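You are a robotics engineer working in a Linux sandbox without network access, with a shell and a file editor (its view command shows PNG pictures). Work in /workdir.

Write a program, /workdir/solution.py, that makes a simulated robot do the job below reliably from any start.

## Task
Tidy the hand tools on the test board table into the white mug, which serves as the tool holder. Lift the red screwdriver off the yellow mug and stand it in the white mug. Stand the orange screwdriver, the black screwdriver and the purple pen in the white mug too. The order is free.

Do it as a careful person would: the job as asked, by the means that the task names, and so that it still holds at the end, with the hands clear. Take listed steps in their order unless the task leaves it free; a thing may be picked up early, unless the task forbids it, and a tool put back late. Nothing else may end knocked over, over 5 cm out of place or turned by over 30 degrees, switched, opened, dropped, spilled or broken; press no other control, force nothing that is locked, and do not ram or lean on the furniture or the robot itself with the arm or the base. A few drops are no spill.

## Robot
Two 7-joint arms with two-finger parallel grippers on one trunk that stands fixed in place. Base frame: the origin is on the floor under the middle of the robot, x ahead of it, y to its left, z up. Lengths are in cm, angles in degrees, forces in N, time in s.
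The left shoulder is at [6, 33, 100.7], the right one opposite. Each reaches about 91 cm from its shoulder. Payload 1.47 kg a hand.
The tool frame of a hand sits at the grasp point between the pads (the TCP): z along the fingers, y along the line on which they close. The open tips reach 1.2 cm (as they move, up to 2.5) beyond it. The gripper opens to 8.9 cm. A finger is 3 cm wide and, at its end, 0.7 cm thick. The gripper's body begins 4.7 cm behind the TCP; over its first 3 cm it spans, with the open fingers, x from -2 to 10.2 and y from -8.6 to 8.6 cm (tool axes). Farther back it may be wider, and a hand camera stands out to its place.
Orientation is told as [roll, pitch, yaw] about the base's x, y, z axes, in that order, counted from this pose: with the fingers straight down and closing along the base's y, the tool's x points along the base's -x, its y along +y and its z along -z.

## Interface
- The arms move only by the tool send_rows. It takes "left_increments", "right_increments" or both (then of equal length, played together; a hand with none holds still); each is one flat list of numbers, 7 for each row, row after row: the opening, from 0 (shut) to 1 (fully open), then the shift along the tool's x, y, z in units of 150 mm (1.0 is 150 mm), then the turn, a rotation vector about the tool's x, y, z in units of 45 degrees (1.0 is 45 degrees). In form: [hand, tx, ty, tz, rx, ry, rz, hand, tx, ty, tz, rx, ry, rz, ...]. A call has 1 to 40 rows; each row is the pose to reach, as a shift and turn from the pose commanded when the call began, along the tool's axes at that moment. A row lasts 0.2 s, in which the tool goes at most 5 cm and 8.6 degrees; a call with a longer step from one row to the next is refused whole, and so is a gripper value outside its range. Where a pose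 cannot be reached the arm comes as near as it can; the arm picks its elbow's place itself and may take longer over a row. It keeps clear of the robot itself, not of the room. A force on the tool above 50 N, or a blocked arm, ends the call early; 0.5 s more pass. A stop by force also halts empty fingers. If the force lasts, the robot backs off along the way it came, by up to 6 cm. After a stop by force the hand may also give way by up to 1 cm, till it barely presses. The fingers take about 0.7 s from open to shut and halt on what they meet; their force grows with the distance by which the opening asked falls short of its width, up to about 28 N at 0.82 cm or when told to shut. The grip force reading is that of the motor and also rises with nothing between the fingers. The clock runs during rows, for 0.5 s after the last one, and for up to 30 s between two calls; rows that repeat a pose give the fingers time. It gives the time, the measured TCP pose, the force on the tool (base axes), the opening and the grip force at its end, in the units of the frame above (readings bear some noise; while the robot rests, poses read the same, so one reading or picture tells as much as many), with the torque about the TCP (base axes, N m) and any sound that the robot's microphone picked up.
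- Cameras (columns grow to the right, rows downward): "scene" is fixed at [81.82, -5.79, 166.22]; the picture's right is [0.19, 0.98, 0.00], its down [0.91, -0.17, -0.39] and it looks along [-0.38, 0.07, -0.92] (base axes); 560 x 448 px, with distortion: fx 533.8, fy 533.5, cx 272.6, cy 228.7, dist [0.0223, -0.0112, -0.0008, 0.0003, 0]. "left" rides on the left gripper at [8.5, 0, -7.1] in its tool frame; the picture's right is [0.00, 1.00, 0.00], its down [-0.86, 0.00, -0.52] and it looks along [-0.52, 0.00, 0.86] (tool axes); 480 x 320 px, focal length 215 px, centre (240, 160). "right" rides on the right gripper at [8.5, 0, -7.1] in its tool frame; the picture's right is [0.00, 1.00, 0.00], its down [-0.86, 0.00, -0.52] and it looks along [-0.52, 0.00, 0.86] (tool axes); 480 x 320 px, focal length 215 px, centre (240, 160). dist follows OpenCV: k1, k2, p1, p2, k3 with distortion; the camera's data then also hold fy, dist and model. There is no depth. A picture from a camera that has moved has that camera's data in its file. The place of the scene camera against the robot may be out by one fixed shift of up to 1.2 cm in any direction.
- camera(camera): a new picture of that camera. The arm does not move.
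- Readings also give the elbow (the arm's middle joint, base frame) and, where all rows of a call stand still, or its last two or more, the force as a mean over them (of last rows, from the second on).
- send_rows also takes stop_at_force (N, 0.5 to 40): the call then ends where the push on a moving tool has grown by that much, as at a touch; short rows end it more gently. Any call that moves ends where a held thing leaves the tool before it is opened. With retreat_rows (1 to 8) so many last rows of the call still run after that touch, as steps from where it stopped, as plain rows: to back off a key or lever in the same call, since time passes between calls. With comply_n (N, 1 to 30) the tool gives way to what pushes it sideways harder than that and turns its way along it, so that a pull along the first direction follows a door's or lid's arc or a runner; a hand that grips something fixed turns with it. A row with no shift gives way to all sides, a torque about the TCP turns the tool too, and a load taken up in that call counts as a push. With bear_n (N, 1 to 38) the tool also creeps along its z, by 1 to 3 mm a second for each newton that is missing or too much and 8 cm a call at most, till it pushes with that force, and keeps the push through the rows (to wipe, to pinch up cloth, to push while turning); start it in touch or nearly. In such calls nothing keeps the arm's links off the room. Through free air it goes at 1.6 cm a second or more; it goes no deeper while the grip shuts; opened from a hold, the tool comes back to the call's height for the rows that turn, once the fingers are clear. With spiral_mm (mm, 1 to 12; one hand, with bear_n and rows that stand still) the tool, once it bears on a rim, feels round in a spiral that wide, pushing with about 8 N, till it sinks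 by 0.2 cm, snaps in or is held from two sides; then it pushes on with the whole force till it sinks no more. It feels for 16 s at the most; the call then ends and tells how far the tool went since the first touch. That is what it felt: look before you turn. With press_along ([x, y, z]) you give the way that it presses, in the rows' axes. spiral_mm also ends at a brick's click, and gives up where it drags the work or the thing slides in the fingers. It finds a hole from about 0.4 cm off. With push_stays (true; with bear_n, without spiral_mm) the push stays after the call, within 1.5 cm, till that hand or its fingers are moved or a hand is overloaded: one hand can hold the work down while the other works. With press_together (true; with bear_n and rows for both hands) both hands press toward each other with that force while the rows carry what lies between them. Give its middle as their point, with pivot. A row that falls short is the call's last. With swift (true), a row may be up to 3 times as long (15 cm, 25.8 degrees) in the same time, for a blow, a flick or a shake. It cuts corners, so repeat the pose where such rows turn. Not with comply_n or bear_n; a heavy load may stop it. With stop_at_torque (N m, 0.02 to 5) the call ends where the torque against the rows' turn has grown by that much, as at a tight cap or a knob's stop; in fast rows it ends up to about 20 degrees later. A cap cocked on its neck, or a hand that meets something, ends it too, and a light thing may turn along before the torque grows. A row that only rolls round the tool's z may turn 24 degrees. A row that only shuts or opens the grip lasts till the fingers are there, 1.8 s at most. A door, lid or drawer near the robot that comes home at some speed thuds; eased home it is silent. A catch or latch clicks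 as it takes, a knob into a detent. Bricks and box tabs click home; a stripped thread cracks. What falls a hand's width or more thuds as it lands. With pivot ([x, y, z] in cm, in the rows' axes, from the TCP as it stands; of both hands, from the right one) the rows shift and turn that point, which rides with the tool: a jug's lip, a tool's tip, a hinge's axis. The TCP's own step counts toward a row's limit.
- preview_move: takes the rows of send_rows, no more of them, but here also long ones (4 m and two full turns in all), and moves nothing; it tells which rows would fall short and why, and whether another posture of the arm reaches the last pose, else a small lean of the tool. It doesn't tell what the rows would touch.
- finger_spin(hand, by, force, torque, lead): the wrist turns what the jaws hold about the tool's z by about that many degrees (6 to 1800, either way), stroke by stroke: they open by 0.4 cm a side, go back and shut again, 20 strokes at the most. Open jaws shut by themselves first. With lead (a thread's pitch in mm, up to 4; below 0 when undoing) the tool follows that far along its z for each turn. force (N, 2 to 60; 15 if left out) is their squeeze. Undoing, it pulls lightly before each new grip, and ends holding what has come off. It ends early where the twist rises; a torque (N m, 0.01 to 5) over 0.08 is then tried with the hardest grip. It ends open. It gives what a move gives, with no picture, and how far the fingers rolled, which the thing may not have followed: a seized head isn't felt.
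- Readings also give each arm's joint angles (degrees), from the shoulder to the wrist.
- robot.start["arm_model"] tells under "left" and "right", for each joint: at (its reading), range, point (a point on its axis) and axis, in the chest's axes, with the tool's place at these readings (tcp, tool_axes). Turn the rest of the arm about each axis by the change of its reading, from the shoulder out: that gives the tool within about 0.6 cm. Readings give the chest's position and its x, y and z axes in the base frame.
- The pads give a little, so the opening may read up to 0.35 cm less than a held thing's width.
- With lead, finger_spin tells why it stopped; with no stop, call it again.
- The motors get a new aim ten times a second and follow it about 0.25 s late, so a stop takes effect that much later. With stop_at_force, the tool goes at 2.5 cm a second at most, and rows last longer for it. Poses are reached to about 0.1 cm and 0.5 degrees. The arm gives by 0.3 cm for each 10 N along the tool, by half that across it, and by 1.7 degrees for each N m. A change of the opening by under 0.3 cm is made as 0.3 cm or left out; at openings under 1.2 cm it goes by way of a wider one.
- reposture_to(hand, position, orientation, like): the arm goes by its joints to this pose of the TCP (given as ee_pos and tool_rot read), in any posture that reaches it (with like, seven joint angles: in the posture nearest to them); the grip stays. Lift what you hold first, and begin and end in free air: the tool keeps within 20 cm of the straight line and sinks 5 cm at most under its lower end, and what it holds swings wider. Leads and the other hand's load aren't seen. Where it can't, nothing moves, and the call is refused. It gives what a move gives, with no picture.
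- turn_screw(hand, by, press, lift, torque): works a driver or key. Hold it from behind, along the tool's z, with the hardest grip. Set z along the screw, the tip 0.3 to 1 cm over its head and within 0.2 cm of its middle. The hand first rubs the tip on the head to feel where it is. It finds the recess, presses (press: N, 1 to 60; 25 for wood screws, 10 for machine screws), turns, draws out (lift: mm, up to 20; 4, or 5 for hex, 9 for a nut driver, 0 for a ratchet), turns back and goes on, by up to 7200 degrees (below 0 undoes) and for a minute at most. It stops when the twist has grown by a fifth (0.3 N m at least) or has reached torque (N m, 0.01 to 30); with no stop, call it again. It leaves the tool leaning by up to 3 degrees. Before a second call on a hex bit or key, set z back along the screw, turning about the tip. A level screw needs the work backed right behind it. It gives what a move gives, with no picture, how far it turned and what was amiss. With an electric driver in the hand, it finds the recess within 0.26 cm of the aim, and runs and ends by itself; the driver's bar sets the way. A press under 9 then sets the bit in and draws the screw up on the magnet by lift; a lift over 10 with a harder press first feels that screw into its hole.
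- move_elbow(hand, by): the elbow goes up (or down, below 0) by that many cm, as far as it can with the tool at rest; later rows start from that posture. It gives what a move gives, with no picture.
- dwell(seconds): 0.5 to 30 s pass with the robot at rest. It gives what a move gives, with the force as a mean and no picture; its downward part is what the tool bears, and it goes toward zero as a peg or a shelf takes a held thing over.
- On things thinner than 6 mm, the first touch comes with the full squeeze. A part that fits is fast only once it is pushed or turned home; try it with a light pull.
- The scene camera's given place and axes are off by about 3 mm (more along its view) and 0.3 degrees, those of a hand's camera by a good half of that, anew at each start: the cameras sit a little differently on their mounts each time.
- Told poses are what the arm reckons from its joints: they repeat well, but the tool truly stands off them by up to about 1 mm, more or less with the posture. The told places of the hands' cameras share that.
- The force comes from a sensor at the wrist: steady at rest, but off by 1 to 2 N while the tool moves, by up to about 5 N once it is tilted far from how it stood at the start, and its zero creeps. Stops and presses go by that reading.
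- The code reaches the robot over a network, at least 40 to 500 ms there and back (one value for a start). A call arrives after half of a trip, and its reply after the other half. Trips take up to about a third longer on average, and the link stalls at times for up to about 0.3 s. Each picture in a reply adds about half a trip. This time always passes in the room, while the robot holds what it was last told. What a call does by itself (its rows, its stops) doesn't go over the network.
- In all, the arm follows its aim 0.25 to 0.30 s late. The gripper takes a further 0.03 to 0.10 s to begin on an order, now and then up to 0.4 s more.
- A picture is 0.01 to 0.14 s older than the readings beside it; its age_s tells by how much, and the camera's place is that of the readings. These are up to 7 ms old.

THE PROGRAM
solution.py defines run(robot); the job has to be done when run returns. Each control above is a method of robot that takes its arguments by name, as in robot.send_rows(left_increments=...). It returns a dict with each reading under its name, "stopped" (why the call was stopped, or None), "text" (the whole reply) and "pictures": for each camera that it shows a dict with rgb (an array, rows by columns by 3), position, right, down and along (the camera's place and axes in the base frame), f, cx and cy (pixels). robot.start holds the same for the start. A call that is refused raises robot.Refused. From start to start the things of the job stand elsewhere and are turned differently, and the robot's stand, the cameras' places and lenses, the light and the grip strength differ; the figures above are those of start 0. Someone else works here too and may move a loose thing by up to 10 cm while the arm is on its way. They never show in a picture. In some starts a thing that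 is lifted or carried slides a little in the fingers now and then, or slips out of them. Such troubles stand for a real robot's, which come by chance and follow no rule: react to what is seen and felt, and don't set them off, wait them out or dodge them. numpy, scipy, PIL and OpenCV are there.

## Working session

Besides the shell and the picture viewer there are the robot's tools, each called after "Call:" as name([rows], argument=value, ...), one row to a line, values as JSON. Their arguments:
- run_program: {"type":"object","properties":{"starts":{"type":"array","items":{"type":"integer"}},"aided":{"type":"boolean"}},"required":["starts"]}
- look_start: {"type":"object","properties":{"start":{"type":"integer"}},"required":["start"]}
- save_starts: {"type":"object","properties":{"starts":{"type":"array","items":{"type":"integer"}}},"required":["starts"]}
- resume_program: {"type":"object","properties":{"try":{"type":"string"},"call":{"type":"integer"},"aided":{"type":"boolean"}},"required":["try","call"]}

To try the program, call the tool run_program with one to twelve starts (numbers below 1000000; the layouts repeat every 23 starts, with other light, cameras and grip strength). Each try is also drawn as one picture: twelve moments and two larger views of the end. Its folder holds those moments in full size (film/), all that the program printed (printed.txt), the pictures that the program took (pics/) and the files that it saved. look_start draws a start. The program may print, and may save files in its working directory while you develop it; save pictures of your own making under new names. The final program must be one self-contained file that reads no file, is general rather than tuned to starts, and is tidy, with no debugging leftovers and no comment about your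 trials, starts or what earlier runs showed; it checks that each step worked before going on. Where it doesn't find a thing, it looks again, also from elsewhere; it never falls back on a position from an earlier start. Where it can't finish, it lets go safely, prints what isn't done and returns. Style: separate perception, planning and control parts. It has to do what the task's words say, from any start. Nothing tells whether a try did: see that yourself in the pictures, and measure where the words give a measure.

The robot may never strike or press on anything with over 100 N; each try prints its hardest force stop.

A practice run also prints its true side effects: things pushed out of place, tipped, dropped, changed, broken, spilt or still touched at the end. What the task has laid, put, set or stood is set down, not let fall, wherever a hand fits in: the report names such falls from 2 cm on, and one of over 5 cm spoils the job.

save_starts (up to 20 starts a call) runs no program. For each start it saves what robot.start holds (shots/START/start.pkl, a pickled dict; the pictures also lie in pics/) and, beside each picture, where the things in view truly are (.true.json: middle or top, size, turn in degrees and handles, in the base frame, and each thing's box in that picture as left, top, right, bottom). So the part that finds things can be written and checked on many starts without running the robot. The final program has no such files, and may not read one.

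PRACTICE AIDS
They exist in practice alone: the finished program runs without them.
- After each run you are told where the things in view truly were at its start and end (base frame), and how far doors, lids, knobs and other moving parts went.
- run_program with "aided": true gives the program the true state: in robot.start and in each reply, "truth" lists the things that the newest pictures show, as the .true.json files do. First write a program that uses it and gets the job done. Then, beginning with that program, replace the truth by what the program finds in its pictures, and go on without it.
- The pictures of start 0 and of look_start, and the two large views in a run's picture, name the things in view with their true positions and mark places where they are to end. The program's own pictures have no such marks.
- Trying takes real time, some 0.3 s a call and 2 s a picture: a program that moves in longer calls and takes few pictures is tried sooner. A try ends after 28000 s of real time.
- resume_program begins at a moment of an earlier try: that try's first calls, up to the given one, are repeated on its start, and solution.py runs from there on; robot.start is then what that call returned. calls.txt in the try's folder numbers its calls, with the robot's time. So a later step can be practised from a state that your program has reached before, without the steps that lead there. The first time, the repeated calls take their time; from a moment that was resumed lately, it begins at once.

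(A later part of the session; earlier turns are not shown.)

View /workdir/v/a.png

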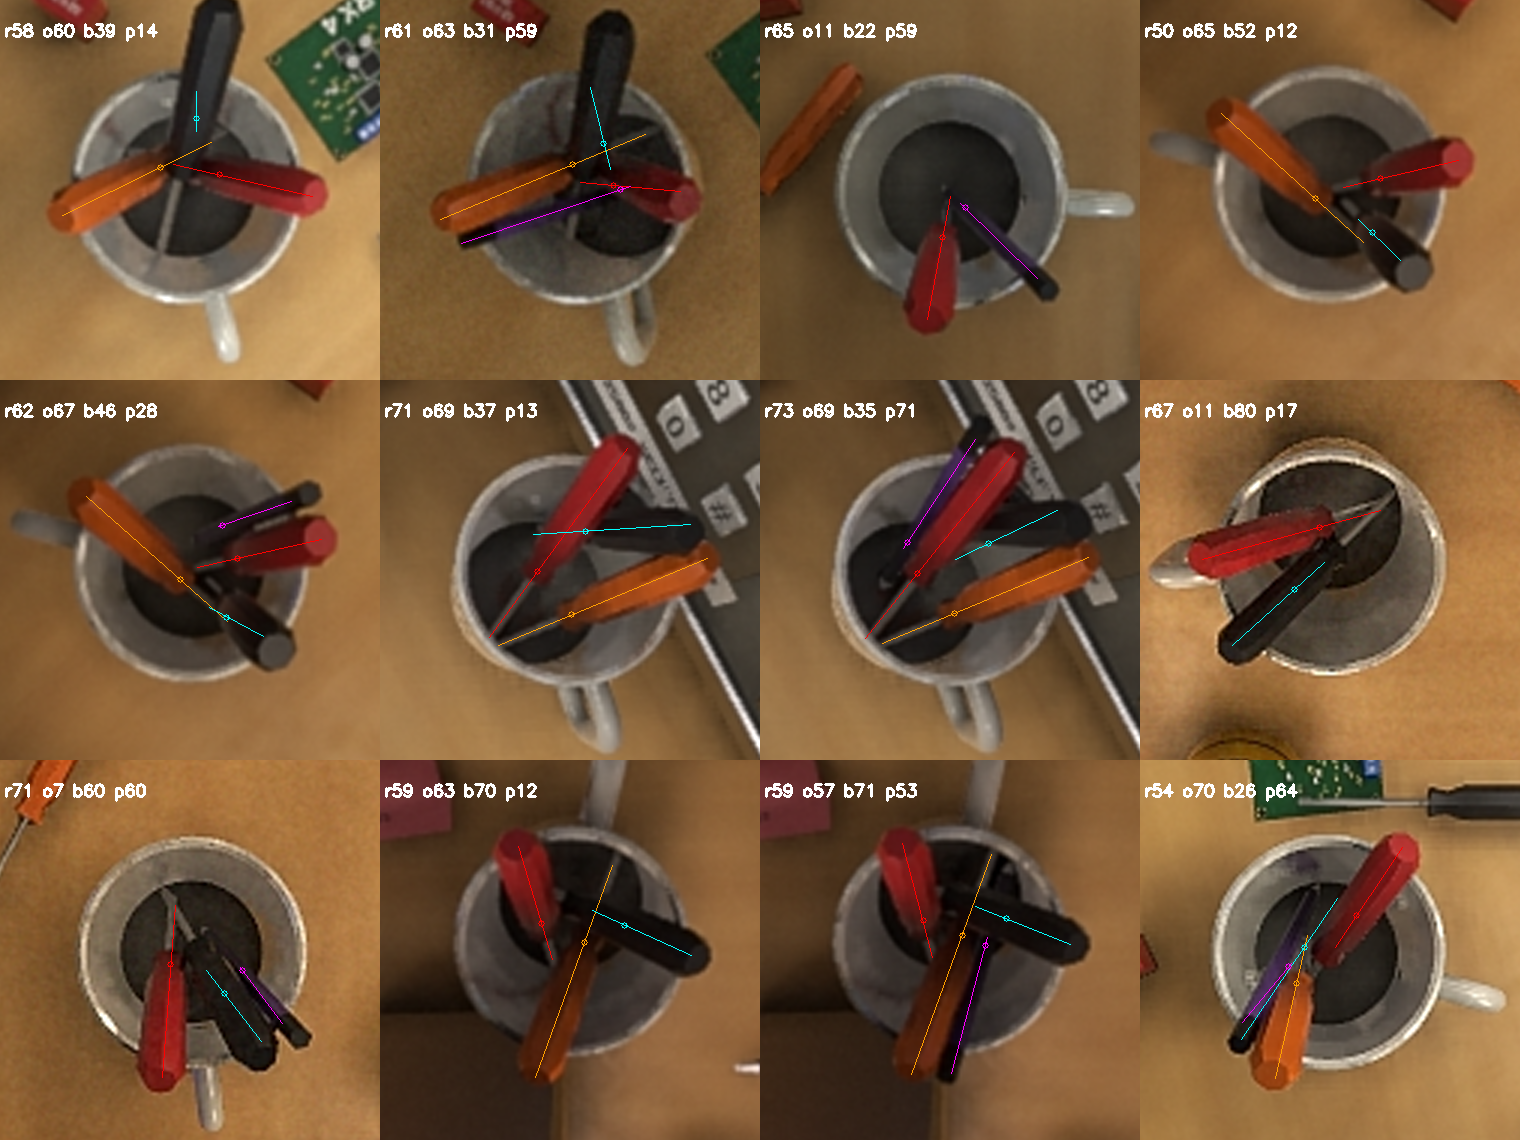

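```bash
cd /workdir; ls -la . src dev runs | head -120; wc -l src/* dev/*.py
```

```text
.:
total 84
drwxr-xr-x  9 agent agent  4096 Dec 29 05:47 .
drwxr-xr-x 22 root  root   4096 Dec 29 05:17 ..
drwxr-xr-x  2 agent agent  4096 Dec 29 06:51 dev
drwxr-xr-x  2 agent agent  4096 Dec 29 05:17 pics
drwxr-xr-x 13 agent agent  4096 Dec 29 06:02 runs
drwxr-xr-x 35 agent agent  4096 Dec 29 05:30 shots
-rw-r--r--  1 agent agent 47093 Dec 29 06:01 solution.py
drwxr-xr-x  2 agent agent  4096 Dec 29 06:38 src
drwxr-xr-x  3 agent agent  4096 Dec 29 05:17 start0
drwxr-xr-x  2 agent agent  4096 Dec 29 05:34 v

dev:
total 96
drwxr-xr-x 2 agent agent 4096 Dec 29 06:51 .
drwxr-xr-x 9 agent agent 4096 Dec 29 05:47 ..
-rw-r--r-- 1 agent agent 1690 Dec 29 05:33 base.py
-rw-r--r-- 1 agent agent  261 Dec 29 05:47 build.py
-rw-r--r-- 1 agent agent 3274 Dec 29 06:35 col.py
-rw-r--r-- 1 agent agent  920 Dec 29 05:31 common.py
-rw-r--r-- 1 agent agent  146 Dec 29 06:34 data.py
-rw-r--r-- 1 agent agent 1131 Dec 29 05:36 kin0.py
-rw-r--r-- 1 agent agent  457 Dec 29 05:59 logsheet.py
-rw-r--r-- 1 agent agent  719 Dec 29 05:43 ov.py
-rw-r--r-- 1 agent agent 1094 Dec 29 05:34 rect.py
-rw-r--r-- 1 agent agent 1606 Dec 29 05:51 spy.py
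-rw-r--r-- 1 agent agent 1135 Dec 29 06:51 t_held.py
-rw-r--r-- 1 agent agent 1747 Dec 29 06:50 t_logs.py
-rw-r--r-- 1 agent agent  635 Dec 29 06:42 t_maps.py
-rw-r--r-- 1 agent agent  973 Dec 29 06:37 t_mask.py
-rw-r--r-- 1 agent agent 1465 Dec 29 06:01 t_plan.py
-rw-r--r-- 1 agent agent 1267 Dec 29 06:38 t_see.py
-rw-r--r-- 1 agent agent 1549 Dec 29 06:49 t_show.py
-rw-r--r-- 1 agent agent 1887 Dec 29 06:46 t_stat.py
-rw-r--r-- 1 agent agent 1375 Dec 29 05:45 top.py
-rw-r--r-- 1 agent agent 1507 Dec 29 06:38 tw.py
-rw-r--r-- 1 agent agent 6756 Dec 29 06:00 x_aided.py

runs:
total 52
drwxr-xr-x 13 agent agent 4096 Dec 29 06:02 .
drwxr-xr-x  9 agent agent 4096 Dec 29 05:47 ..
drwxr-xr-x  4 agent agent 4096 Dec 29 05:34 003_start15
drwxr-xr-x  4 agent agent 4096 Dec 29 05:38 004_start15
drwxr-xr-x  4 agent agent 4096 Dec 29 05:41 005_start38
drwxr-xr-x  4 agent agent 4096 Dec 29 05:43 006_start38
drwxr-xr-x  4 agent agent 4096 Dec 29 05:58 007_start0
drwxr-xr-x  4 agent agent 4096 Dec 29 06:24 008_start11
drwxr-xr-x  4 agent agent 4096 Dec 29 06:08 008_start13
drwxr-xr-x  4 agent agent 4096 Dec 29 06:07 008_start15
drwxr-xr-x  4 agent agent 4096 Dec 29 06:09 008_start2
drwxr-xr-x  4 agent agent 4096 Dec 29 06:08 008_start22
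drwxr-xr-x  4 agent agent 4096 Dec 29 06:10 008_start9

src:
total 72
drwxr-xr-x 2 agent agent  4096 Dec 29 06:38 .
drwxr-xr-x 9 agent agent  4096 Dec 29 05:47 ..
-rw-r--r-- 1 agent agent 14661 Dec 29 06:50 a_head.py
-rw-r--r-- 1 agent agent 19239 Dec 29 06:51 b_see.py
-rw-r--r-- 1 agent agent 21543 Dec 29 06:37 c_plan.py
-rw-r--r-- 1 agent agent  3086 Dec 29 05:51 d_hands.py
  343 src/a_head.py
  370 src/b_see.py
  396 src/c_plan.py
   68 src/d_hands.py
   27 dev/base.py
    5 dev/build.py
   58 dev/col.py
   20 dev/common.py
    4 dev/data.py
   23 dev/kin0.py
   11 dev/logsheet.py
   17 dev/ov.py
   22 dev/rect.py
   29 dev/spy.py
   19 dev/t_held.py
   28 dev/t_logs.py
   11 dev/t_maps.py
   18 dev/t_mask.py
   21 dev/t_plan.py
   20 dev/t_see.py
   23 dev/t_show.py
   28 dev/t_stat.py
   26 dev/top.py
   30 dev/tw.py
  115 dev/x_aided.py
 1732 total
```

```bash
cd /workdir; cat src/a_head.py
```

```text
"""Stand three screwdrivers and a pen in the white mug.

Each tool is taken near its butt with the hand leaning back, turned upright, lowered till its
tip meets the mug's floor and let go.  The file has four parts: the shapes of things,
perception, planning and control.  Lengths are in cm, angles in radians unless named otherwise.
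"""
from copy import copy
from dataclasses import dataclass, field, replace
from itertools import product

import cv2
import numpy as np
from scipy import ndimage, optimize
from scipy.spatial.transform import Rotation

# =====================================================================================
# Shapes of things
# =====================================================================================

TABLE_Z = 73.0
TABLE_DEPTH = 49.3                      # from the front edge to the foot of the test board
PANEL_SIZE = (13.6, 10.3, 27.2)
UP = np.array([0.0, 0.0, 1.0])
SIDES = ("left", "right")


@dataclass(frozen=True)
class ToolShape:
    """Places along a tool are counted back from its tip."""
    length: float
    radius: float                       # of the handle or barrel
    profile: tuple                      # places and radii along the coloured part
    metal: tuple                        # places on the bare metal
    cap: tuple = ()                     # places on a black end cap
    thin: float = 0.18                  # radius of the metal

    @property
    def coloured(self):
        return self.profile[0][0], self.profile[-1][0]

    @property
    def middle(self):
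        return sum(self.coloured) / 2


@dataclass(frozen=True)
class MugShape:
    radius: float
    height: float
    wall: float = 0.45
    floor: float = 0.6
    handle: float = 3.9                 # how far the handle stands out


SCREWDRIVER = ToolShape(15.0, 0.9, ((6.75, 0.75), (7.7, 0.6), (8.6, 0.88), (14.2, 0.88), (15.0, 0.5)),
                        metal=(0.6, 1.6, 2.6, 3.6, 4.6, 5.8))
PEN = ToolShape(14.2, 0.37, ((1.3, 0.37), (12.9, 0.37)), metal=(0.7, 0.95), cap=(13.3, 13.8))
TOOLS = {"red": SCREWDRIVER, "orange": SCREWDRIVER, "black": SCREWDRIVER, "purple": PEN}
MUGS = {"white": MugShape(4.4, 11.0), "yellow": MugShape(3.9, 9.2)}


def unit(v):
    v = np.asarray(v, float)
    return v / np.maximum(np.linalg.norm(v, axis=-1, keepdims=True), 1e-9)


def heading(angle):
    """Level unit vectors with these bearings."""
    angle = np.asarray(angle, float)
    return np.stack([np.cos(angle), np.sin(angle), np.zeros_like(angle)], -1)


def turned(axis, angle):
    return Rotation.from_rotvec(unit(axis) * np.asarray(angle, float)[..., None]).as_matrix()


def segment_distance(points, a, b):
    along = np.clip((points - a) @ (b - a) / ((b - a) @ (b - a)), 0, 1)
    return np.linalg.norm(points - a - along[..., None] * (b - a), axis=-1)


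@dataclass
class Tool:
    """A screwdriver or pen, in the base frame or, when held, in the frame of the hand."""
    name: str
    tip: np.ndarray
    axis: np.ndarray                    # from the butt to the tip

    @property
    def shape(self):
        return TOOLS[self.name]

    @property
    def butt(self):
        return self.at(self.shape.length)

    def at(self, back):
        return self.tip - np.asarray(back, float)[..., None] * self.axis

    def moved(self, position, rotation):
        return Tool(self.name, rotation @ self.tip + position, rotation @ self.axis)

    def seen_from(self, position, rotation):
        return Tool(self.name, rotation.T @ (self.tip - position), rotation.T @ self.axis)

    def spheres(self):
        shape = self.shape
        back = np.linspace(shape.thin, shape.length - shape.radius, 12)
        return np.c_[self.at(back), np.where(back > shape.coloured[0], shape.radius, shape.thin)]

    def distance(self, points):
        shape = self.shape
        thick = self.at(shape.coloured[0] + shape.radius), self.at(shape.length - shape.radius)
        return np.minimum(segment_distance(points, *thick) - shape.radius,
                          segment_distance(points, self.tip, thick[0]) - shape.thin)

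    def offset(self, other):
        """The larger of the distances between the ends of two poses."""
        return max(np.linalg.norm(self.tip - other.tip), np.linalg.norm(self.butt - other.butt))


@dataclass
class Mug:
    name: str
    xy: np.ndarray
    handle: float = None                # bearing of the handle, if it was seen

    @property
    def shape(self):
        return MUGS[self.name]

    @property
    def rim(self):
        return np.array([*self.xy, TABLE_Z + self.shape.height])

    @property
    def floor(self):
        return np.array([*self.xy, TABLE_Z + self.shape.floor])

    def distance(self, points):
        shape = self.shape
        flat = points[..., :2] - self.xy
        out = np.hypot(flat[..., 0], flat[..., 1])
        above = points[..., 2] - self.rim[2]
        half = shape.wall / 2
        wall = np.hypot(out - shape.radius + half, np.maximum(above + half, 0)) - half
        ahead, aside = out, 0.0
        if self.handle is not None:
            way = heading(self.handle)[:2]
            ahead, aside = flat @ way, np.maximum(np.abs(flat @ (-way[1], way[0])) - 0.8, 0)
        beyond = np.maximum(np.abs(ahead - shape.radius - shape.handle / 2) - shape.handle / 2, 0)
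        return np.minimum(wall, np.sqrt(beyond ** 2 + aside ** 2 + np.maximum(above + 1.0, 0) ** 2))

    def leaning(self, name, bearing):
        """A tool at rest in this mug, its tip at the far wall and its butt over the rim."""
        out, inner = heading(bearing), self.shape.radius - self.shape.wall
        tip = self.floor - (inner - 0.7) * out
        return Tool(name, tip, unit(tip - self.rim - (inner - 1.15 * TOOLS[name].radius) * out))

    def holds(self, tool):
        """Whether the tool stands in this mug."""
        low = min(tool.tip, tool.butt, key=lambda end: end[2])
        return (np.linalg.norm(low[:2] - self.xy) < self.shape.radius + 0.6
                and low[2] < self.rim[2] - 5 and abs(tool.axis[2]) > 0.6)


@dataclass
class Panel:
    """The door entry panel, a tall box on the table."""
    xy: np.ndarray
    yaw: float

    def distance(self, points):
        local = (points - (*self.xy, TABLE_Z + PANEL_SIZE[2] / 2)) @ turned(UP, self.yaw)
        out = np.abs(local) - np.array(PANEL_SIZE) / 2
        return np.linalg.norm(np.maximum(out, 0), axis=-1) + np.minimum(out.max(-1), 0)


@dataclass
class Table:
    inward: np.ndarray                  # level unit vector from the front edge to the test board
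    front: float

    def depth(self, points):
        """How far behind the front edge the points lie."""
        return points @ self.inward - self.front


@dataclass
class World:
    table: Table = None
    panel: Panel = None
    mugs: dict = field(default_factory=dict)
    tools: dict = field(default_factory=dict)

    def without(self, name):
        return replace(self, tools={n: t for n, t in self.tools.items() if n != name})

    def stands(self, name):
        return name in self.tools and self.mugs["white"].holds(self.tools[name])


# =====================================================================================
# Shape of the robot
# =====================================================================================

FULL_OPENING = 8.9
PAD_REACH, PAD_HALF = 2.5, 1.5          # end and half width of a nearly shut pad in the tool frame
CAMERA_PLACE = np.array([8.5, 0.0, -7.1])
JOINT_LOW = np.radians([-130, -60, -130, 35, -150, -55, -166])
JOINT_HIGH = np.radians([130, 100, 130, 165, 150, 135, 166])
JOINT_EASY = np.radians([0, 5, 0, 95, 0, 60, 0])


class Arm:
    """Kinematics of one arm, for many postures at once."""

    def __init__(self, model, chest, chest_axes):
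        frame = np.array(chest_axes, float).T
        self.rest = np.radians(model["at"])
        self.points = np.array(model["point"]) @ frame.T + chest
        self.axes = unit(np.array(model["axis"]) @ frame.T)
        self.tcp = frame @ model["tcp"] + chest
        self.tool = Rotation.from_matrix(frame @ np.array(model["tool_axes"]).T).as_matrix()
        self.skew = np.array([np.cross(np.eye(3), axis) for axis in self.axes])
        self.shoulder = self.points[1]
        self.spin = np.sign(self.axes[0, 2])            # the arms count their turns mirrored

    def forward(self, q):
        """TCP places and rotations, and the points and axes of the joints."""
        change = np.atleast_2d(q) - self.rest
        sin, cos = np.sin(change)[..., None, None], np.cos(change)[..., None, None]
        steps = np.eye(3) + sin * self.skew + (1 - cos) * (self.skew @ self.skew)
        links = np.diff(np.vstack([self.points, self.tcp]), axis=0)
        points, axes = np.empty((2, len(change), 7, 3))
        place, rotation = self.points[0], np.eye(3)
        for j in range(7):
            points[:, j] = place
            rotation = rotation @ steps[:, j]
            axes[:, j] = rotation @ self.axes[j]
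            place = place + rotation @ links[j]
        return place, rotation @ self.tool, points, axes

    def pose(self, q):
        position, rotation, _, _ = self.forward(q)
        return position[0], rotation[0]

    def solve(self, position, rotation, q, rounds=28, slack=None):
        """Postures near q that reach the poses, and which of them do.

        With slack, the joints move as the arm's own controller moves them, unchecked, and may
        end that far past their limits.
        """
        q = np.array(np.atleast_2d(q), float)
        position = np.broadcast_to(position, (len(q), 3))
        rotation = np.broadcast_to(rotation, (len(q), 3, 3))
        todo = np.arange(len(q))
        for _ in range(rounds):
            place, now, points, axes = self.forward(q[todo])
            twist = Rotation.from_matrix(rotation[todo] @ now.transpose(0, 2, 1)).as_rotvec()
            error = np.c_[(position[todo] - place) / 30, twist]
            far = np.abs(error).max(1) > 1.5e-3
            todo, error = todo[far], error[far, :, None]
            if not len(todo):
                break
            jacobian = np.concatenate([np.cross(axes, place[:, None] - points) / 30, axes], 2)[far]
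            if slack is None:
                push = (jacobian @ error)[..., 0]
                jacobian[((q[todo] <= JOINT_LOW) & (push < 0)) | ((q[todo] >= JOINT_HIGH) & (push > 0))] = 0
            square = jacobian.transpose(0, 2, 1) @ jacobian + 2e-3 * np.eye(6)
            step = (jacobian @ np.linalg.solve(square, error))[..., 0]
            q[todo] += step / np.maximum(1, np.abs(step).max(1, keepdims=True) / 0.35)
            if slack is None:
                q[todo] = np.clip(q[todo], JOINT_LOW, JOINT_HIGH)
        reached = np.ones(len(q), bool)
        reached[todo] = False
        if slack is not None:
            reached &= ((q > JOINT_LOW - slack) & (q < JOINT_HIGH + slack)).all(1)
        return q, reached

    def postures(self, position, rotation, like=None):
        """Several postures for each pose: the poses' indices and the postures."""
        wrist = position - 24.7 * rotation[:, :, 2] - self.shoulder
        near = np.flatnonzero(np.linalg.norm(wrist, axis=1) < 72)
        if not len(near):
            return near, np.empty((0, 7))
        bearing = np.arctan2(wrist[near, 1], wrist[near, 0])
        upright = np.arctan2(rotation[near, 1, 0] + rotation[near, 0, 1], rotation[near, 0, 0] - rotation[near, 1, 1])
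        roll = (bearing - upright + np.pi) % (2 * np.pi) - np.pi
        seeds = [] if like is None else [np.tile(like, (len(near), 1))]
        for swivel, wrist_turn in ((0, 0), (0.8, 0.8), (-0.8, -0.8), (0.8, -0.8), (-0.8, 0.8)):
            seed = np.tile(JOINT_EASY, (len(near), 1))
            seed[:, 0], seed[:, 2], seed[:, 4] = bearing + swivel, -swivel, wrist_turn
            seed[:, 6] = (roll - wrist_turn * 0.6 + np.pi) % (2 * np.pi) - np.pi
            seed[:, ::2] *= self.spin
            seeds.append(seed)
        index = np.tile(near, len(seeds))
        q, reached = self.solve(position[index], rotation[index], np.clip(np.vstack(seeds), JOINT_LOW, JOINT_HIGH))
        return index[reached], q[reached]

    def follow(self, q, shift, steps=4):
        """Postures along a straight shift of the tool, and for which starts it can be made."""
        position, rotation, _, _ = self.forward(q)
        track, fine = [np.atleast_2d(q)], np.ones(len(position), bool)
        for k in range(1, steps + 1):
            q, reached = self.solve(position + shift * k / steps, rotation, track[-1], 7, np.radians(4))
            track.append(q)
            fine &= reached
        return np.stack(track, 1), fine

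    def links(self, q):
        """Spheres (x, y, z, radius) that cover the arm from the wrist to the upper arm."""
        _, _, points, axes = self.forward(q)
        shoulder, top, elbow, wrist = (points[:, j] for j in (1, 2, 3, 4))
        back = axes[:, 4] * np.sign(np.sum(axes[:, 4] * (elbow - wrist), 1, keepdims=True))
        parts = [(wrist + 2.5 * axes[:, 5], 5.3), (wrist - 2.5 * axes[:, 5], 5.3)]
        parts += [(wrist + k * back, r) for k, r in ((7, 5.2), (14, 5.5), (21, 6), (28, 7))]
        parts += [(elbow, 10), (top, 7.5), (0.65 * top + 0.35 * shoulder, 7), (0.3 * top + 0.7 * shoulder, 8)]
        return np.stack([np.c_[centre, np.full(len(centre), radius)] for centre, radius in parts], 1)


def pad_spheres(opening):
    rows = ((2.15, 0.36), (1.1, 0.6), (0.1, 0.6), (-0.8, 0.6))
    return np.array([(x * (PAD_HALF - r), side * (opening / 2 + r), z, r)
                     for (z, r), x, side in product(rows, (-1, 0, 1), (-1, 1))])


def palm_spheres(opening):
    """The fingers' linkage, the gripper's body, its camera and the last link."""
    bulge = 4.0 - 0.18 * max(opening - 2.7, 0)
    mirrored = [(0, opening / 2 + 1.0, -1.9, 1.2), (0, opening / 2 + 0.62 * bulge, -3.3, 1.1),
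                (0, opening / 2 + bulge, -4.6, 1.1), (0, opening / 2 + 0.75 * bulge, -6.6, 1.2),
                (0.8, 3.3, -6.4, 2.0), (-0.8, 3.3, -6.4, 2.0), (0, 2.2, -10, 3.4), (0, 1.3, -14, 3.8),
                (-4, 0.6, -9.3, 2.1), (-4, 0.6, -10.8, 2.1)]
    middle = [(0, 0, -7.2, 2.9), (0, 0, -17.5, 4.8), (0, 0, -21, 4.8), (0, 0, -25, 5.5),
              (5, 0, -11, 1.0), (6.8, 0, -9.7, 1.0), (9, 0, -8, 2.0)]
    return np.array(mirrored + [(x, -y, z, r) for x, y, z, r in mirrored] + middle)


def placed(spheres, position, rotation):
    """Spheres of the tool frame, brought to each of the poses."""
    centres = position[:, None] + spheres[:, :3] @ rotation.transpose(0, 2, 1)
    return np.concatenate([centres, np.broadcast_to(spheres[:, 3:], (*centres.shape[:2], 1))], 2)
```

```bash
cd /workdir; cat src/b_see.py
```

```text
# =====================================================================================
# Perception
# =====================================================================================

WOOD = np.array([150.0, 111.0, 62.0])   # every picture is balanced so that the table has this colour
CHROMA = {"wood": (0.11, 0.14), "grey": (0.02, 0.02), "red": (0.34, 0.01), "orange": (0.28, 0.14),
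          "purple": (0.11, -0.13), "yellow": (0.13, 0.25), "green": (-0.2, 0.12), "blue": (-0.12, -0.17)}
BALL = unit([p for p in product((-1, 0, 1), repeat=3) if any(p)])


class View:
    """A picture as maps of how much each pixel has of a colour; NaN where the robot covers it."""

    def __init__(self, picture, covers):
        self.eye = np.array(picture["position"], float)
        self.frame = np.array([picture[key] for key in ("right", "down", "along")], float).T
        self.focal = np.array([picture["f"], picture.get("fy", picture["f"])])
        self.centre = np.array([picture["cx"], picture["cy"]])
        self.distortion = picture.get("dist")
        self.maps = self.colours(np.asarray(picture["rgb"]))
        self.blank([ball[:3] + 1.1 * ball[3] * BALL for ball in covers
                    if np.linalg.norm(ball[:3] - self.eye) > ball[3] + 2.5], 4)

    @staticmethod
    def colours(rgb):
        hue, saturation, value = cv2.split(cv2.cvtColor(np.float32(rgb / 255), cv2.COLOR_RGB2HSV))
        wooden = (hue > 24) & (hue < 42) & (saturation > 0.44) & (value > 0.22)
        gain = WOOD / np.median(rgb[wooden], 0) if wooden.mean() > 0.02 else 1.0
        red, green, blue = cv2.split(cv2.GaussianBlur(np.float32(rgb * gain), (0, 0), 0.6))
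        total = red + green + blue
        u, v = (red - green) / (total + 20), (green - blue) / (total + 20)
        apart = np.array([(u - a) ** 2 + (v - b) ** 2 for a, b in CHROMA.values()])
        weights = np.exp((apart.min(0) - apart) / (2 * 0.05 ** 2))
        maps = dict(zip(CHROMA, weights / weights.sum(0)))
        lit = [cv2.blur(cv2.blur(image, (51, 51)), (51, 51)) for image in (maps["wood"] * total, maps["wood"])]
        level = (lit[0] + 0.05 * WOOD.sum()) / (lit[1] + 0.05)
        tint = np.hypot(u, v) / np.hypot(*CHROMA["wood"])
        maps["light"] = np.log(total / level + 0.1)
        maps["pale"] = np.clip(1.1 - 1.05 * tint, 0, 1)
        maps["white"] = np.clip(1.6 * maps["pale"], 0, 1) * np.clip(total / level / 0.9, 0, 1)
        maps["black"] = (np.clip((0.68 - tint * np.sqrt(total / level)) / 0.3, 0, 1)
                         * np.clip(0.45 - 0.75 * maps["light"], 0, 1))
        return {name: np.float32(image) for name, image in maps.items()}

    def blank(self, bodies, margin):
        """Gives up the pixels that show these convex bodies, and a margin round them."""
        covered = np.zeros(self.maps["wood"].shape, np.uint8)
        for outline in map(self.project, bodies):
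            outline = np.clip(outline[np.isfinite(outline[:, 0])], -3e3, 3e3).round().astype(np.int32)
            if len(outline) > 2:
                cv2.fillConvexPoly(covered, cv2.convexHull(outline), 1)
        covered = cv2.dilate(covered, np.ones((2 * margin + 1,) * 2, np.uint8)) > 0
        self.maps = {name: np.where(covered, np.nan, image) for name, image in self.maps.items()}

    def project(self, points):
        local = (points - self.eye) @ self.frame
        flat = local[..., :2] / np.where(local[..., 2:] > 0.5, local[..., 2:], np.nan)
        if self.distortion is not None:
            k1, k2, p1, p2, k3 = self.distortion
            x, y = flat[..., 0], flat[..., 1]
            r2 = np.minimum(x * x + y * y, 1)
            skew = np.stack([2 * p1 * x * y + p2 * (r2 + 2 * x * x), p1 * (r2 + 2 * y * y) + 2 * p2 * x * y], -1)
            flat = flat * (1 + r2 * (k1 + r2 * (k2 + r2 * k3)))[..., None] + skew
        return flat * self.focal + self.centre

    def sample(self, colour, points):
        """The map's values where these points show; NaN where they do not."""
        pixels = np.float32(np.clip(np.nan_to_num(self.project(points), nan=-9), -9, 9e3)).reshape(-1, 2)
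        padded = np.resize(pixels, (len(pixels) // 512 + 1, 512, 2))
        values = cv2.remap(self.maps[colour], padded, None, cv2.INTER_LINEAR, borderValue=np.nan)
        return values.ravel()[:len(pixels)].reshape(points.shape[:-1])

    def step(self, colour, edge, outward, reaches):
        """How much more of the colour there is just inside the edge points than just outside."""
        offsets = np.multiply.outer(reaches, np.broadcast_to(outward, edge.shape))
        return (self.sample(colour, edge - offsets) - self.sample(colour, edge + offsets)).mean(0)

    def ridge(self, colour, points, aside):
        """How much more of the colour there is at the points than to either side of them."""
        flanks = np.maximum(self.sample(colour, points + aside), self.sample(colour, points - aside))
        return self.sample(colour, points) - flanks


def tally(unseen, *parts):
    """The weighted sum of each part's mean evidence, with a set value for what cannot be seen."""
    return sum(weight * np.nan_to_num(values, nan=unseen).mean(-1) for weight, values in parts)


def climb(score, start, spread, rounds=16):
    """The parameters near start with the highest score, and that score."""
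    noise = np.random.default_rng(0).normal(size=(rounds, 60, len(start)))
    centre = best = np.array(start, float)
    for k in range(rounds):
        tries = np.vstack([best, centre, centre + np.multiply(spread, 0.8 ** k * noise[k])])
        values = score(tries)
        order = np.argsort(-values)
        best, centre = tries[order[0]], tries[order[:6]].mean(0)
    return best, values[order[0]]


def search(score, starts, spread, count=4):
    """Climbs from the best few of many starts that differ from each other."""
    if not len(starts):
        return None, -np.inf
    values = np.concatenate([score(part) for part in np.array_split(starts, len(starts) // 3000 + 1)])
    peaks = []
    while len(peaks) < count and values.max() > -np.inf:
        start = starts[values.argmax()]
        values[(np.abs(starts - start) <= 5 * np.array(spread)).all(1)] = -np.inf
        peaks.append(climb(score, start, spread))
    return max(peaks, key=lambda peak: peak[1])


def table_grid(table, spacing, height):
    """Points at one height over the table top."""
    depth, across = np.meshgrid(np.arange(0.5, TABLE_DEPTH, spacing), np.arange(-85, 85, spacing))
    return ((depth + table.front)[..., None] * table.inward + across[..., None] * np.cross(UP, table.inward)
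            + height * UP)


def with_bearings(places, bearings):
    return np.c_[np.repeat(places, len(bearings), 0), np.tile(bearings, len(places))]


# ---- furniture

def find_table(views):
    """The table, from where its wood ends at the front edge and at the test board."""
    def score(poses):
        inward = heading(poses[:, 0])[:, None]
        edge = (poses[:, 1, None, None] * inward + np.arange(-70, 71, 3)[:, None] * np.cross(UP, inward)
                + TABLE_Z * UP)
        return sum(np.nansum(view.step("wood", edge, -inward, (0.7, 2.0, 4.0)), 1)
                   + np.nansum(view.step("wood", edge + TABLE_DEPTH * inward, inward, (1.5, 3.0)), 1) for view in views)

    starts = np.array(list(product(np.radians(range(-90, 91, 3)), np.arange(10, 76, 2.0))))
    (bearing, front), edge_points = search(score, starts, (0.02, 1.0))
    return Table(heading(bearing), front) if edge_points > 12 else None


def panel_match(view, poses):
    """Evidence of the panel's grey top and of its edges at these poses (x, y, yaw)."""
    half = np.array(PANEL_SIZE) / 2
    axes = np.stack([heading(poses[:, 2]), heading(poses[:, 2] + np.pi / 2), np.tile(UP, (len(poses), 1))], 1)
    centre = np.c_[poses[:, :2], np.full(len(poses), TABLE_Z + half[2])]
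    eye = np.einsum("nij,nj->ni", axes, view.eye - centre)
    edges = []
    for along, (a, b) in product(range(3), product((-1, 1), repeat=2)):
        i, j = (along + 1) % 3, (along + 2) % 3
        local = np.zeros((5, 3))
        local[:, along], local[:, i], local[:, j] = np.linspace(-0.8, 0.8, 5), a, b
        points = centre[:, None] + (local * half) @ axes
        across = 0.7 * unit(np.cross(axes[:, None, along], points - view.eye))
        change = sum(np.abs(view.step(colour, points, across, (1.0,))) for colour in ("light", "light", "pale"))
        shows = (a * eye[:, i] > half[i]) | (b * eye[:, j] > half[j])
        edges.append(np.where(shows[:, None], np.tanh(change), np.nan))
    top = np.array([(x, y, 1) for x, y in product((-0.8, 0, 0.8), repeat=2)]) * half
    grey = view.sample("pale", centre[:, None] + top @ axes)
    return tally(0.0, (1.0, np.concatenate(edges, 1) - 0.25), (0.15, grey - 0.5))


def find_panel(views, table):
    grid = table_grid(table, 1.2, TABLE_Z + PANEL_SIZE[2]).reshape(-1, 3)
    grid = grid[np.abs(table.depth(grid) - TABLE_DEPTH / 2) < TABLE_DEPTH / 2 - 5]
    ring = grid[:, None] + 3.5 * heading(np.arange(6))
    grey = np.concatenate([view.sample("pale", ring) for view in views], 1)
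    places = grid[(np.sum(grey > 0.5, 1) > 1) & (np.sum(grey < 0.3, 1) < 2), :2]
    starts = with_bearings(places, np.radians(range(0, 180, 12)))
    pose, score = search(lambda poses: sum(panel_match(view, poses) for view in views), starts, (0.7, 0.7, 0.1))
    return (Panel(pose[:2], pose[2]) if pose is not None else None), score


# ---- mugs

def mug_match(view, name, places):
    """Evidence of a mug's outline at these places: its rim behind, its foot in front."""
    shape = MUGS[name]
    out = heading(np.radians(range(0, 360, 10)))
    rim = np.c_[places, np.full(len(places), TABLE_Z + shape.height)][:, None] + shape.radius * out
    facing = np.sum((view.eye - rim) * out, -1, keepdims=True) > 0
    outline = view.step(name, rim - facing * (shape.height - 0.3) * UP, out, (0.2, 0.6))
    lip = np.clip(view.ridge("light", rim - shape.wall / 2 * out, 0.6 * out) / 0.3, -0.3, 1)
    return tally(0.1, (0.75, outline), (0.25, lip))


def find_handle(view, mug):
    """The bearing of a mug's handle, or None if it does not show."""
    shape = mug.shape
    bearings = np.radians(range(0, 360, 4))
    out = heading(bearings)[:, None]
    reach, drop = np.array([(1.0, 1.8), (1.8, 1.8), (2.6, 2.0), (3.3, 3.0), (3.3, 5.0)]).T
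    loop = mug.rim + (shape.radius + reach[:, None]) * out - drop[:, None] * UP
    score = tally(0.0, (1.0, view.ridge(mug.name, loop, 1.2 * np.cross(UP, out))))
    return bearings[score.argmax()] if score.max() > 0.3 else None


def find_mug(view, name, table):
    """The likeliest mug of this colour in the view, and how sure that is."""
    shape = MUGS[name]
    grid = table_grid(table, 0.7, TABLE_Z + shape.height).reshape(-1, 3)
    ring = view.sample(name, grid[:, None] + (shape.radius - 0.6) * heading(np.arange(8) * np.pi / 4))
    places = grid[np.sum(ring > 0.4, 1) >= 4, :2]
    xy, score = search(lambda places: mug_match(view, name, places), places, (0.4, 0.4), 2)
    if xy is None:
        return None, 0.0
    mug = Mug(name, xy)
    return replace(mug, handle=find_handle(view, mug)), score


# ---- tools

def tool_match(view, name, tip, axis, unseen=0.25):
    """Evidence of a tool's coloured part and of its bare metal, at many poses."""
    shape = TOOLS[name]
    places, radii = np.array(shape.profile).T

    def at(back):
        return tip[:, None] - np.array(back)[:, None] * axis[:, None]

    sight = unit(at([shape.middle]) - view.eye)
    side = unit(np.cross(axis[:, None], sight))
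    ahead = np.cross(sight, side)
    end_on = np.abs(np.sum(sight * axis[:, None], -1, keepdims=True))
    back = np.linspace(places[0] + 0.5, places[-1] - 0.8, 8)
    wide, reaches = np.interp(back, places, radii)[:, None], (0.15, min(0.5, 0.9 * shape.radius))
    left, right = (view.step(name, at(back) + wide * way, way, reaches) for way in (side, -side))
    ends = [view.step(name, at([places[k]]) + radii[k] * (0.8 * end_on * way + np.array([[-0.5], [0.5]]) * side),
                      way, (0.15, 0.45, 1.0)) for k, way in ((0, ahead), (-1, -ahead))]
    marks = [np.minimum(1.4 * view.ridge("pale", at(shape.metal), 0.6 * side), 1),
             view.step("pale", at([0.0]), ahead, (0.3, 0.7))]
    if shape.cap:
        marks[1] = view.ridge("black", at(shape.cap), 0.8 * side)
    return tally(unseen, (0.46, (left + right) / 4 + np.minimum(left, right) / 2), (0.3, np.concatenate(ends, 1)),
                 (0.24, np.concatenate(marks, 1)))


def lying_poses(name, poses):
    """Tips and axes from rows of x, y, z of the coloured part's middle, dip and bearing."""
    axis = np.cos(poses[:, 3:4]) * heading(poses[:, 4]) - np.sin(poses[:, 3:4]) * UP
    return poses[:, :3] + TOOLS[name].middle * axis, axis


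def find_lying(view, name, places, dip):
    """The likeliest tool with its middle near one of the places, all of one height, and its score."""
    shape = TOOLS[name]
    places = places[view.sample(name, places) > 0.45]
    ring = view.sample(name, places[:, None] + (shape.radius + 0.9) * heading(np.arange(12) * np.pi / 6))
    purity = view.sample(name, places) - np.nan_to_num(ring, nan=0.3).mean(1)
    places = places[np.argsort(-purity)[:min(300, np.sum(purity > 0.2))]]
    if not len(places):
        return None, 0.0
    height = places[0, 2]

    def resting(flat):
        return np.c_[flat[:, :2], np.tile((height, dip), (len(flat), 1)), flat[:, 2]]

    def score(poses):
        return tool_match(view, name, *lying_poses(name, poses))

    starts = with_bearings(places[:, :2], np.radians(range(0, 360, 10)))
    flat, _ = search(lambda flat: score(resting(flat)), starts, (0.3, 0.3, 0.06), 3)
    slid = flat[:2] + np.arange(-6, 6.1, 0.3)[:, None] * heading(flat[2])[:2]
    starts = with_bearings(slid, flat[2] + np.array([0, np.pi]))
    flat, best = search(lambda flat: score(resting(flat)), starts, (0.15, 0.15, 0.02), 2)
    pose = resting(flat[None])[0]
    ray = (view.eye - pose[:3]) / (view.eye[2] - height)

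    def raised(change):
        return pose + np.c_[change[:, :2], np.zeros(len(change)), change[:, 3:]] + np.outer(change[:, 2], (*ray, 0, 0))

    def free_score(change):
        poses = raised(change)
        sunk = np.maximum(TABLE_Z + 0.2 - lying_poses(name, poses)[0][:, 2], 0) + np.maximum(
            TABLE_Z + shape.radius - poses[:, 2] - (shape.length - 1 - shape.middle) * np.minimum(poses[:, 3], 0), 0)
        return score(poses) - 0.02 * np.abs(change[:, 2]) - 0.15 * np.abs(change[:, 3]) - sunk

    change, free = climb(free_score, np.zeros(5), (0.2, 0.2, 1.0, 0.12, 0.03), 22)
    if free > best + 0.05:
        pose, best = raised(change[None])[0], free
    tip, axis = lying_poses(name, pose[None])
    return Tool(name, tip[0], axis[0]), best


def find_standing(view, name, mug):
    """The likeliest tool that stands on its tip in this mug, and its score."""
    inner = mug.shape.radius - mug.shape.wall
    foot, top = inner - 0.7, inner - 1.15 * TOOLS[name].radius
    if name == "black":                 # the mug's floor is as dark as this handle
        view = copy(view)
        view.blank([mug.floor + (inner - 0.3) * heading(np.radians(range(0, 360, 20)))], 1)
        view.maps[name] = 1.6 * view.maps[name] * np.clip(-1.3 * view.maps["light"] - 0.3, 0, 1)

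    def poses(offsets):
        tip = mug.floor + np.c_[offsets[:, :2], np.zeros(len(offsets))]
        return tip, unit(tip - mug.rim - np.c_[offsets[:, 2:], np.zeros(len(offsets))])

    def score(offsets):
        low, high = np.linalg.norm(offsets[:, :2], axis=1), np.linalg.norm(offsets[:, 2:], axis=1)
        odd = 0.1 * np.maximum(low - foot, 0) + 0.1 * np.maximum(high - top, 0) + 0.02 * np.abs(high - top)
        return tool_match(view, name, *poses(offsets), unseen=0.1) - odd

    feet = np.vstack([(0, 0), foot * heading(np.radians(range(0, 360, 30)))[:, :2]])
    starts = np.array([(*a, *b) for a, b in product(feet, top * heading(np.radians(range(0, 360, 8)))[:, :2])])
    offsets, best = search(score, starts, (0.7, 0.7, 0.25, 0.25), 2)
    tip, axis = poses(offsets[None])
    return Tool(name, tip[0], axis[0]), best


def hidden(view, world, points):
    """Which points lie in or behind a mug or the panel."""
    rays = points + np.linspace(0, 30, 31).reshape(-1, *[1] * points.ndim) * unit(view.eye - points)
    inside = [(np.linalg.norm(rays[..., :2] - mug.xy, axis=-1) < mug.shape.radius) & (rays[..., 2] < mug.rim[2])
              for mug in world.mugs.values()]
    return np.any([world.panel.distance(rays) < 0.5, *inside], (0, 1))


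def tool_candidates(view, name, world):
    """Where the tool may be, with scores: on the table, across a mug or in one."""
    shape = TOOLS[name]
    grid = table_grid(world.table, 0.4, TABLE_Z + shape.radius).reshape(-1, 3)
    lying = [find_lying(view, name, grid, 0.0)]
    for mug in world.mugs.values():
        near = grid[np.linalg.norm(grid[:, :2] - mug.xy, axis=1) < mug.shape.radius + 1]
        dip = 0.0 if shape is PEN else np.arctan2(shape.radius - shape.thin, 1.75 * mug.shape.radius)
        tool, score = find_lying(view, name, near + mug.shape.height * UP, dip)
        lying.append((tool, score - 0.12 * (mug.name == "white")))
    for tool, score in lying:
        if tool is not None and world.table.depth(tool.at(shape.middle)) > 0:
            yield tool, score * (1 - hidden(view, world, tool.at(np.linspace(*shape.coloured, 8))).mean())
    for mug in world.mugs.values():
        tool, score = find_standing(view, name, mug)
        yield tool, score - 0.12 * (mug.name == "yellow")


def find_tool(view, name, world):
    """The tool's pose if the view shows it.  Less evidence will do where it was last known."""
    known, white = world.tools.get(name), world.mugs.get("white")

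    def belief(candidate):
        tool, score = candidate
        if known is None:
            return score + 0.12
        if white is not None and white.holds(known) and white.holds(tool):
            return score + 0.27
        return score + 0.2 * np.exp(-(tool.offset(known) / 3) ** 2)

    best = max(tool_candidates(view, name, world), key=belief, default=None)
    return best[0] if best is not None and belief(best) > 0.6 else None


def find_held(view, held, position, rotation):
    """The pose in the hand of a tool that may have slid or turned between the pads."""
    pivot = held.tip - (held.tip - (0, 0, PAD_REACH - 1)) @ held.axis * held.axis
    normal = np.cross((0, 1, 0), held.axis)

    def poses(change):
        axis = np.cos(change[:, 2:]) * held.axis + np.sin(change[:, 2:]) * normal
        return pivot + change[:, 1:2] * normal + ((held.tip - pivot) @ held.axis + change[:, :1]) * axis, axis

    def score(change):
        tip, axis = poses(change)
        return max(tool_match(view, held.name, (tip + (0, y, 0)) @ rotation.T + position, axis @ rotation.T)
                   for y in (0,)) - np.abs(change) @ (0.02, 0.1, 0.15)

    starts = np.array(list(product(np.arange(-4, 4.1, 0.3), (0,), np.radians(range(-45, 46, 3)))))
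    change, best = search(score, starts, (0.2, 0.15, 0.03), 2)
    tip, axis = poses(change[None])
    return Tool(held.name, tip[0], axis[0]), best, change, score(np.zeros((1, 3)))[0]
```

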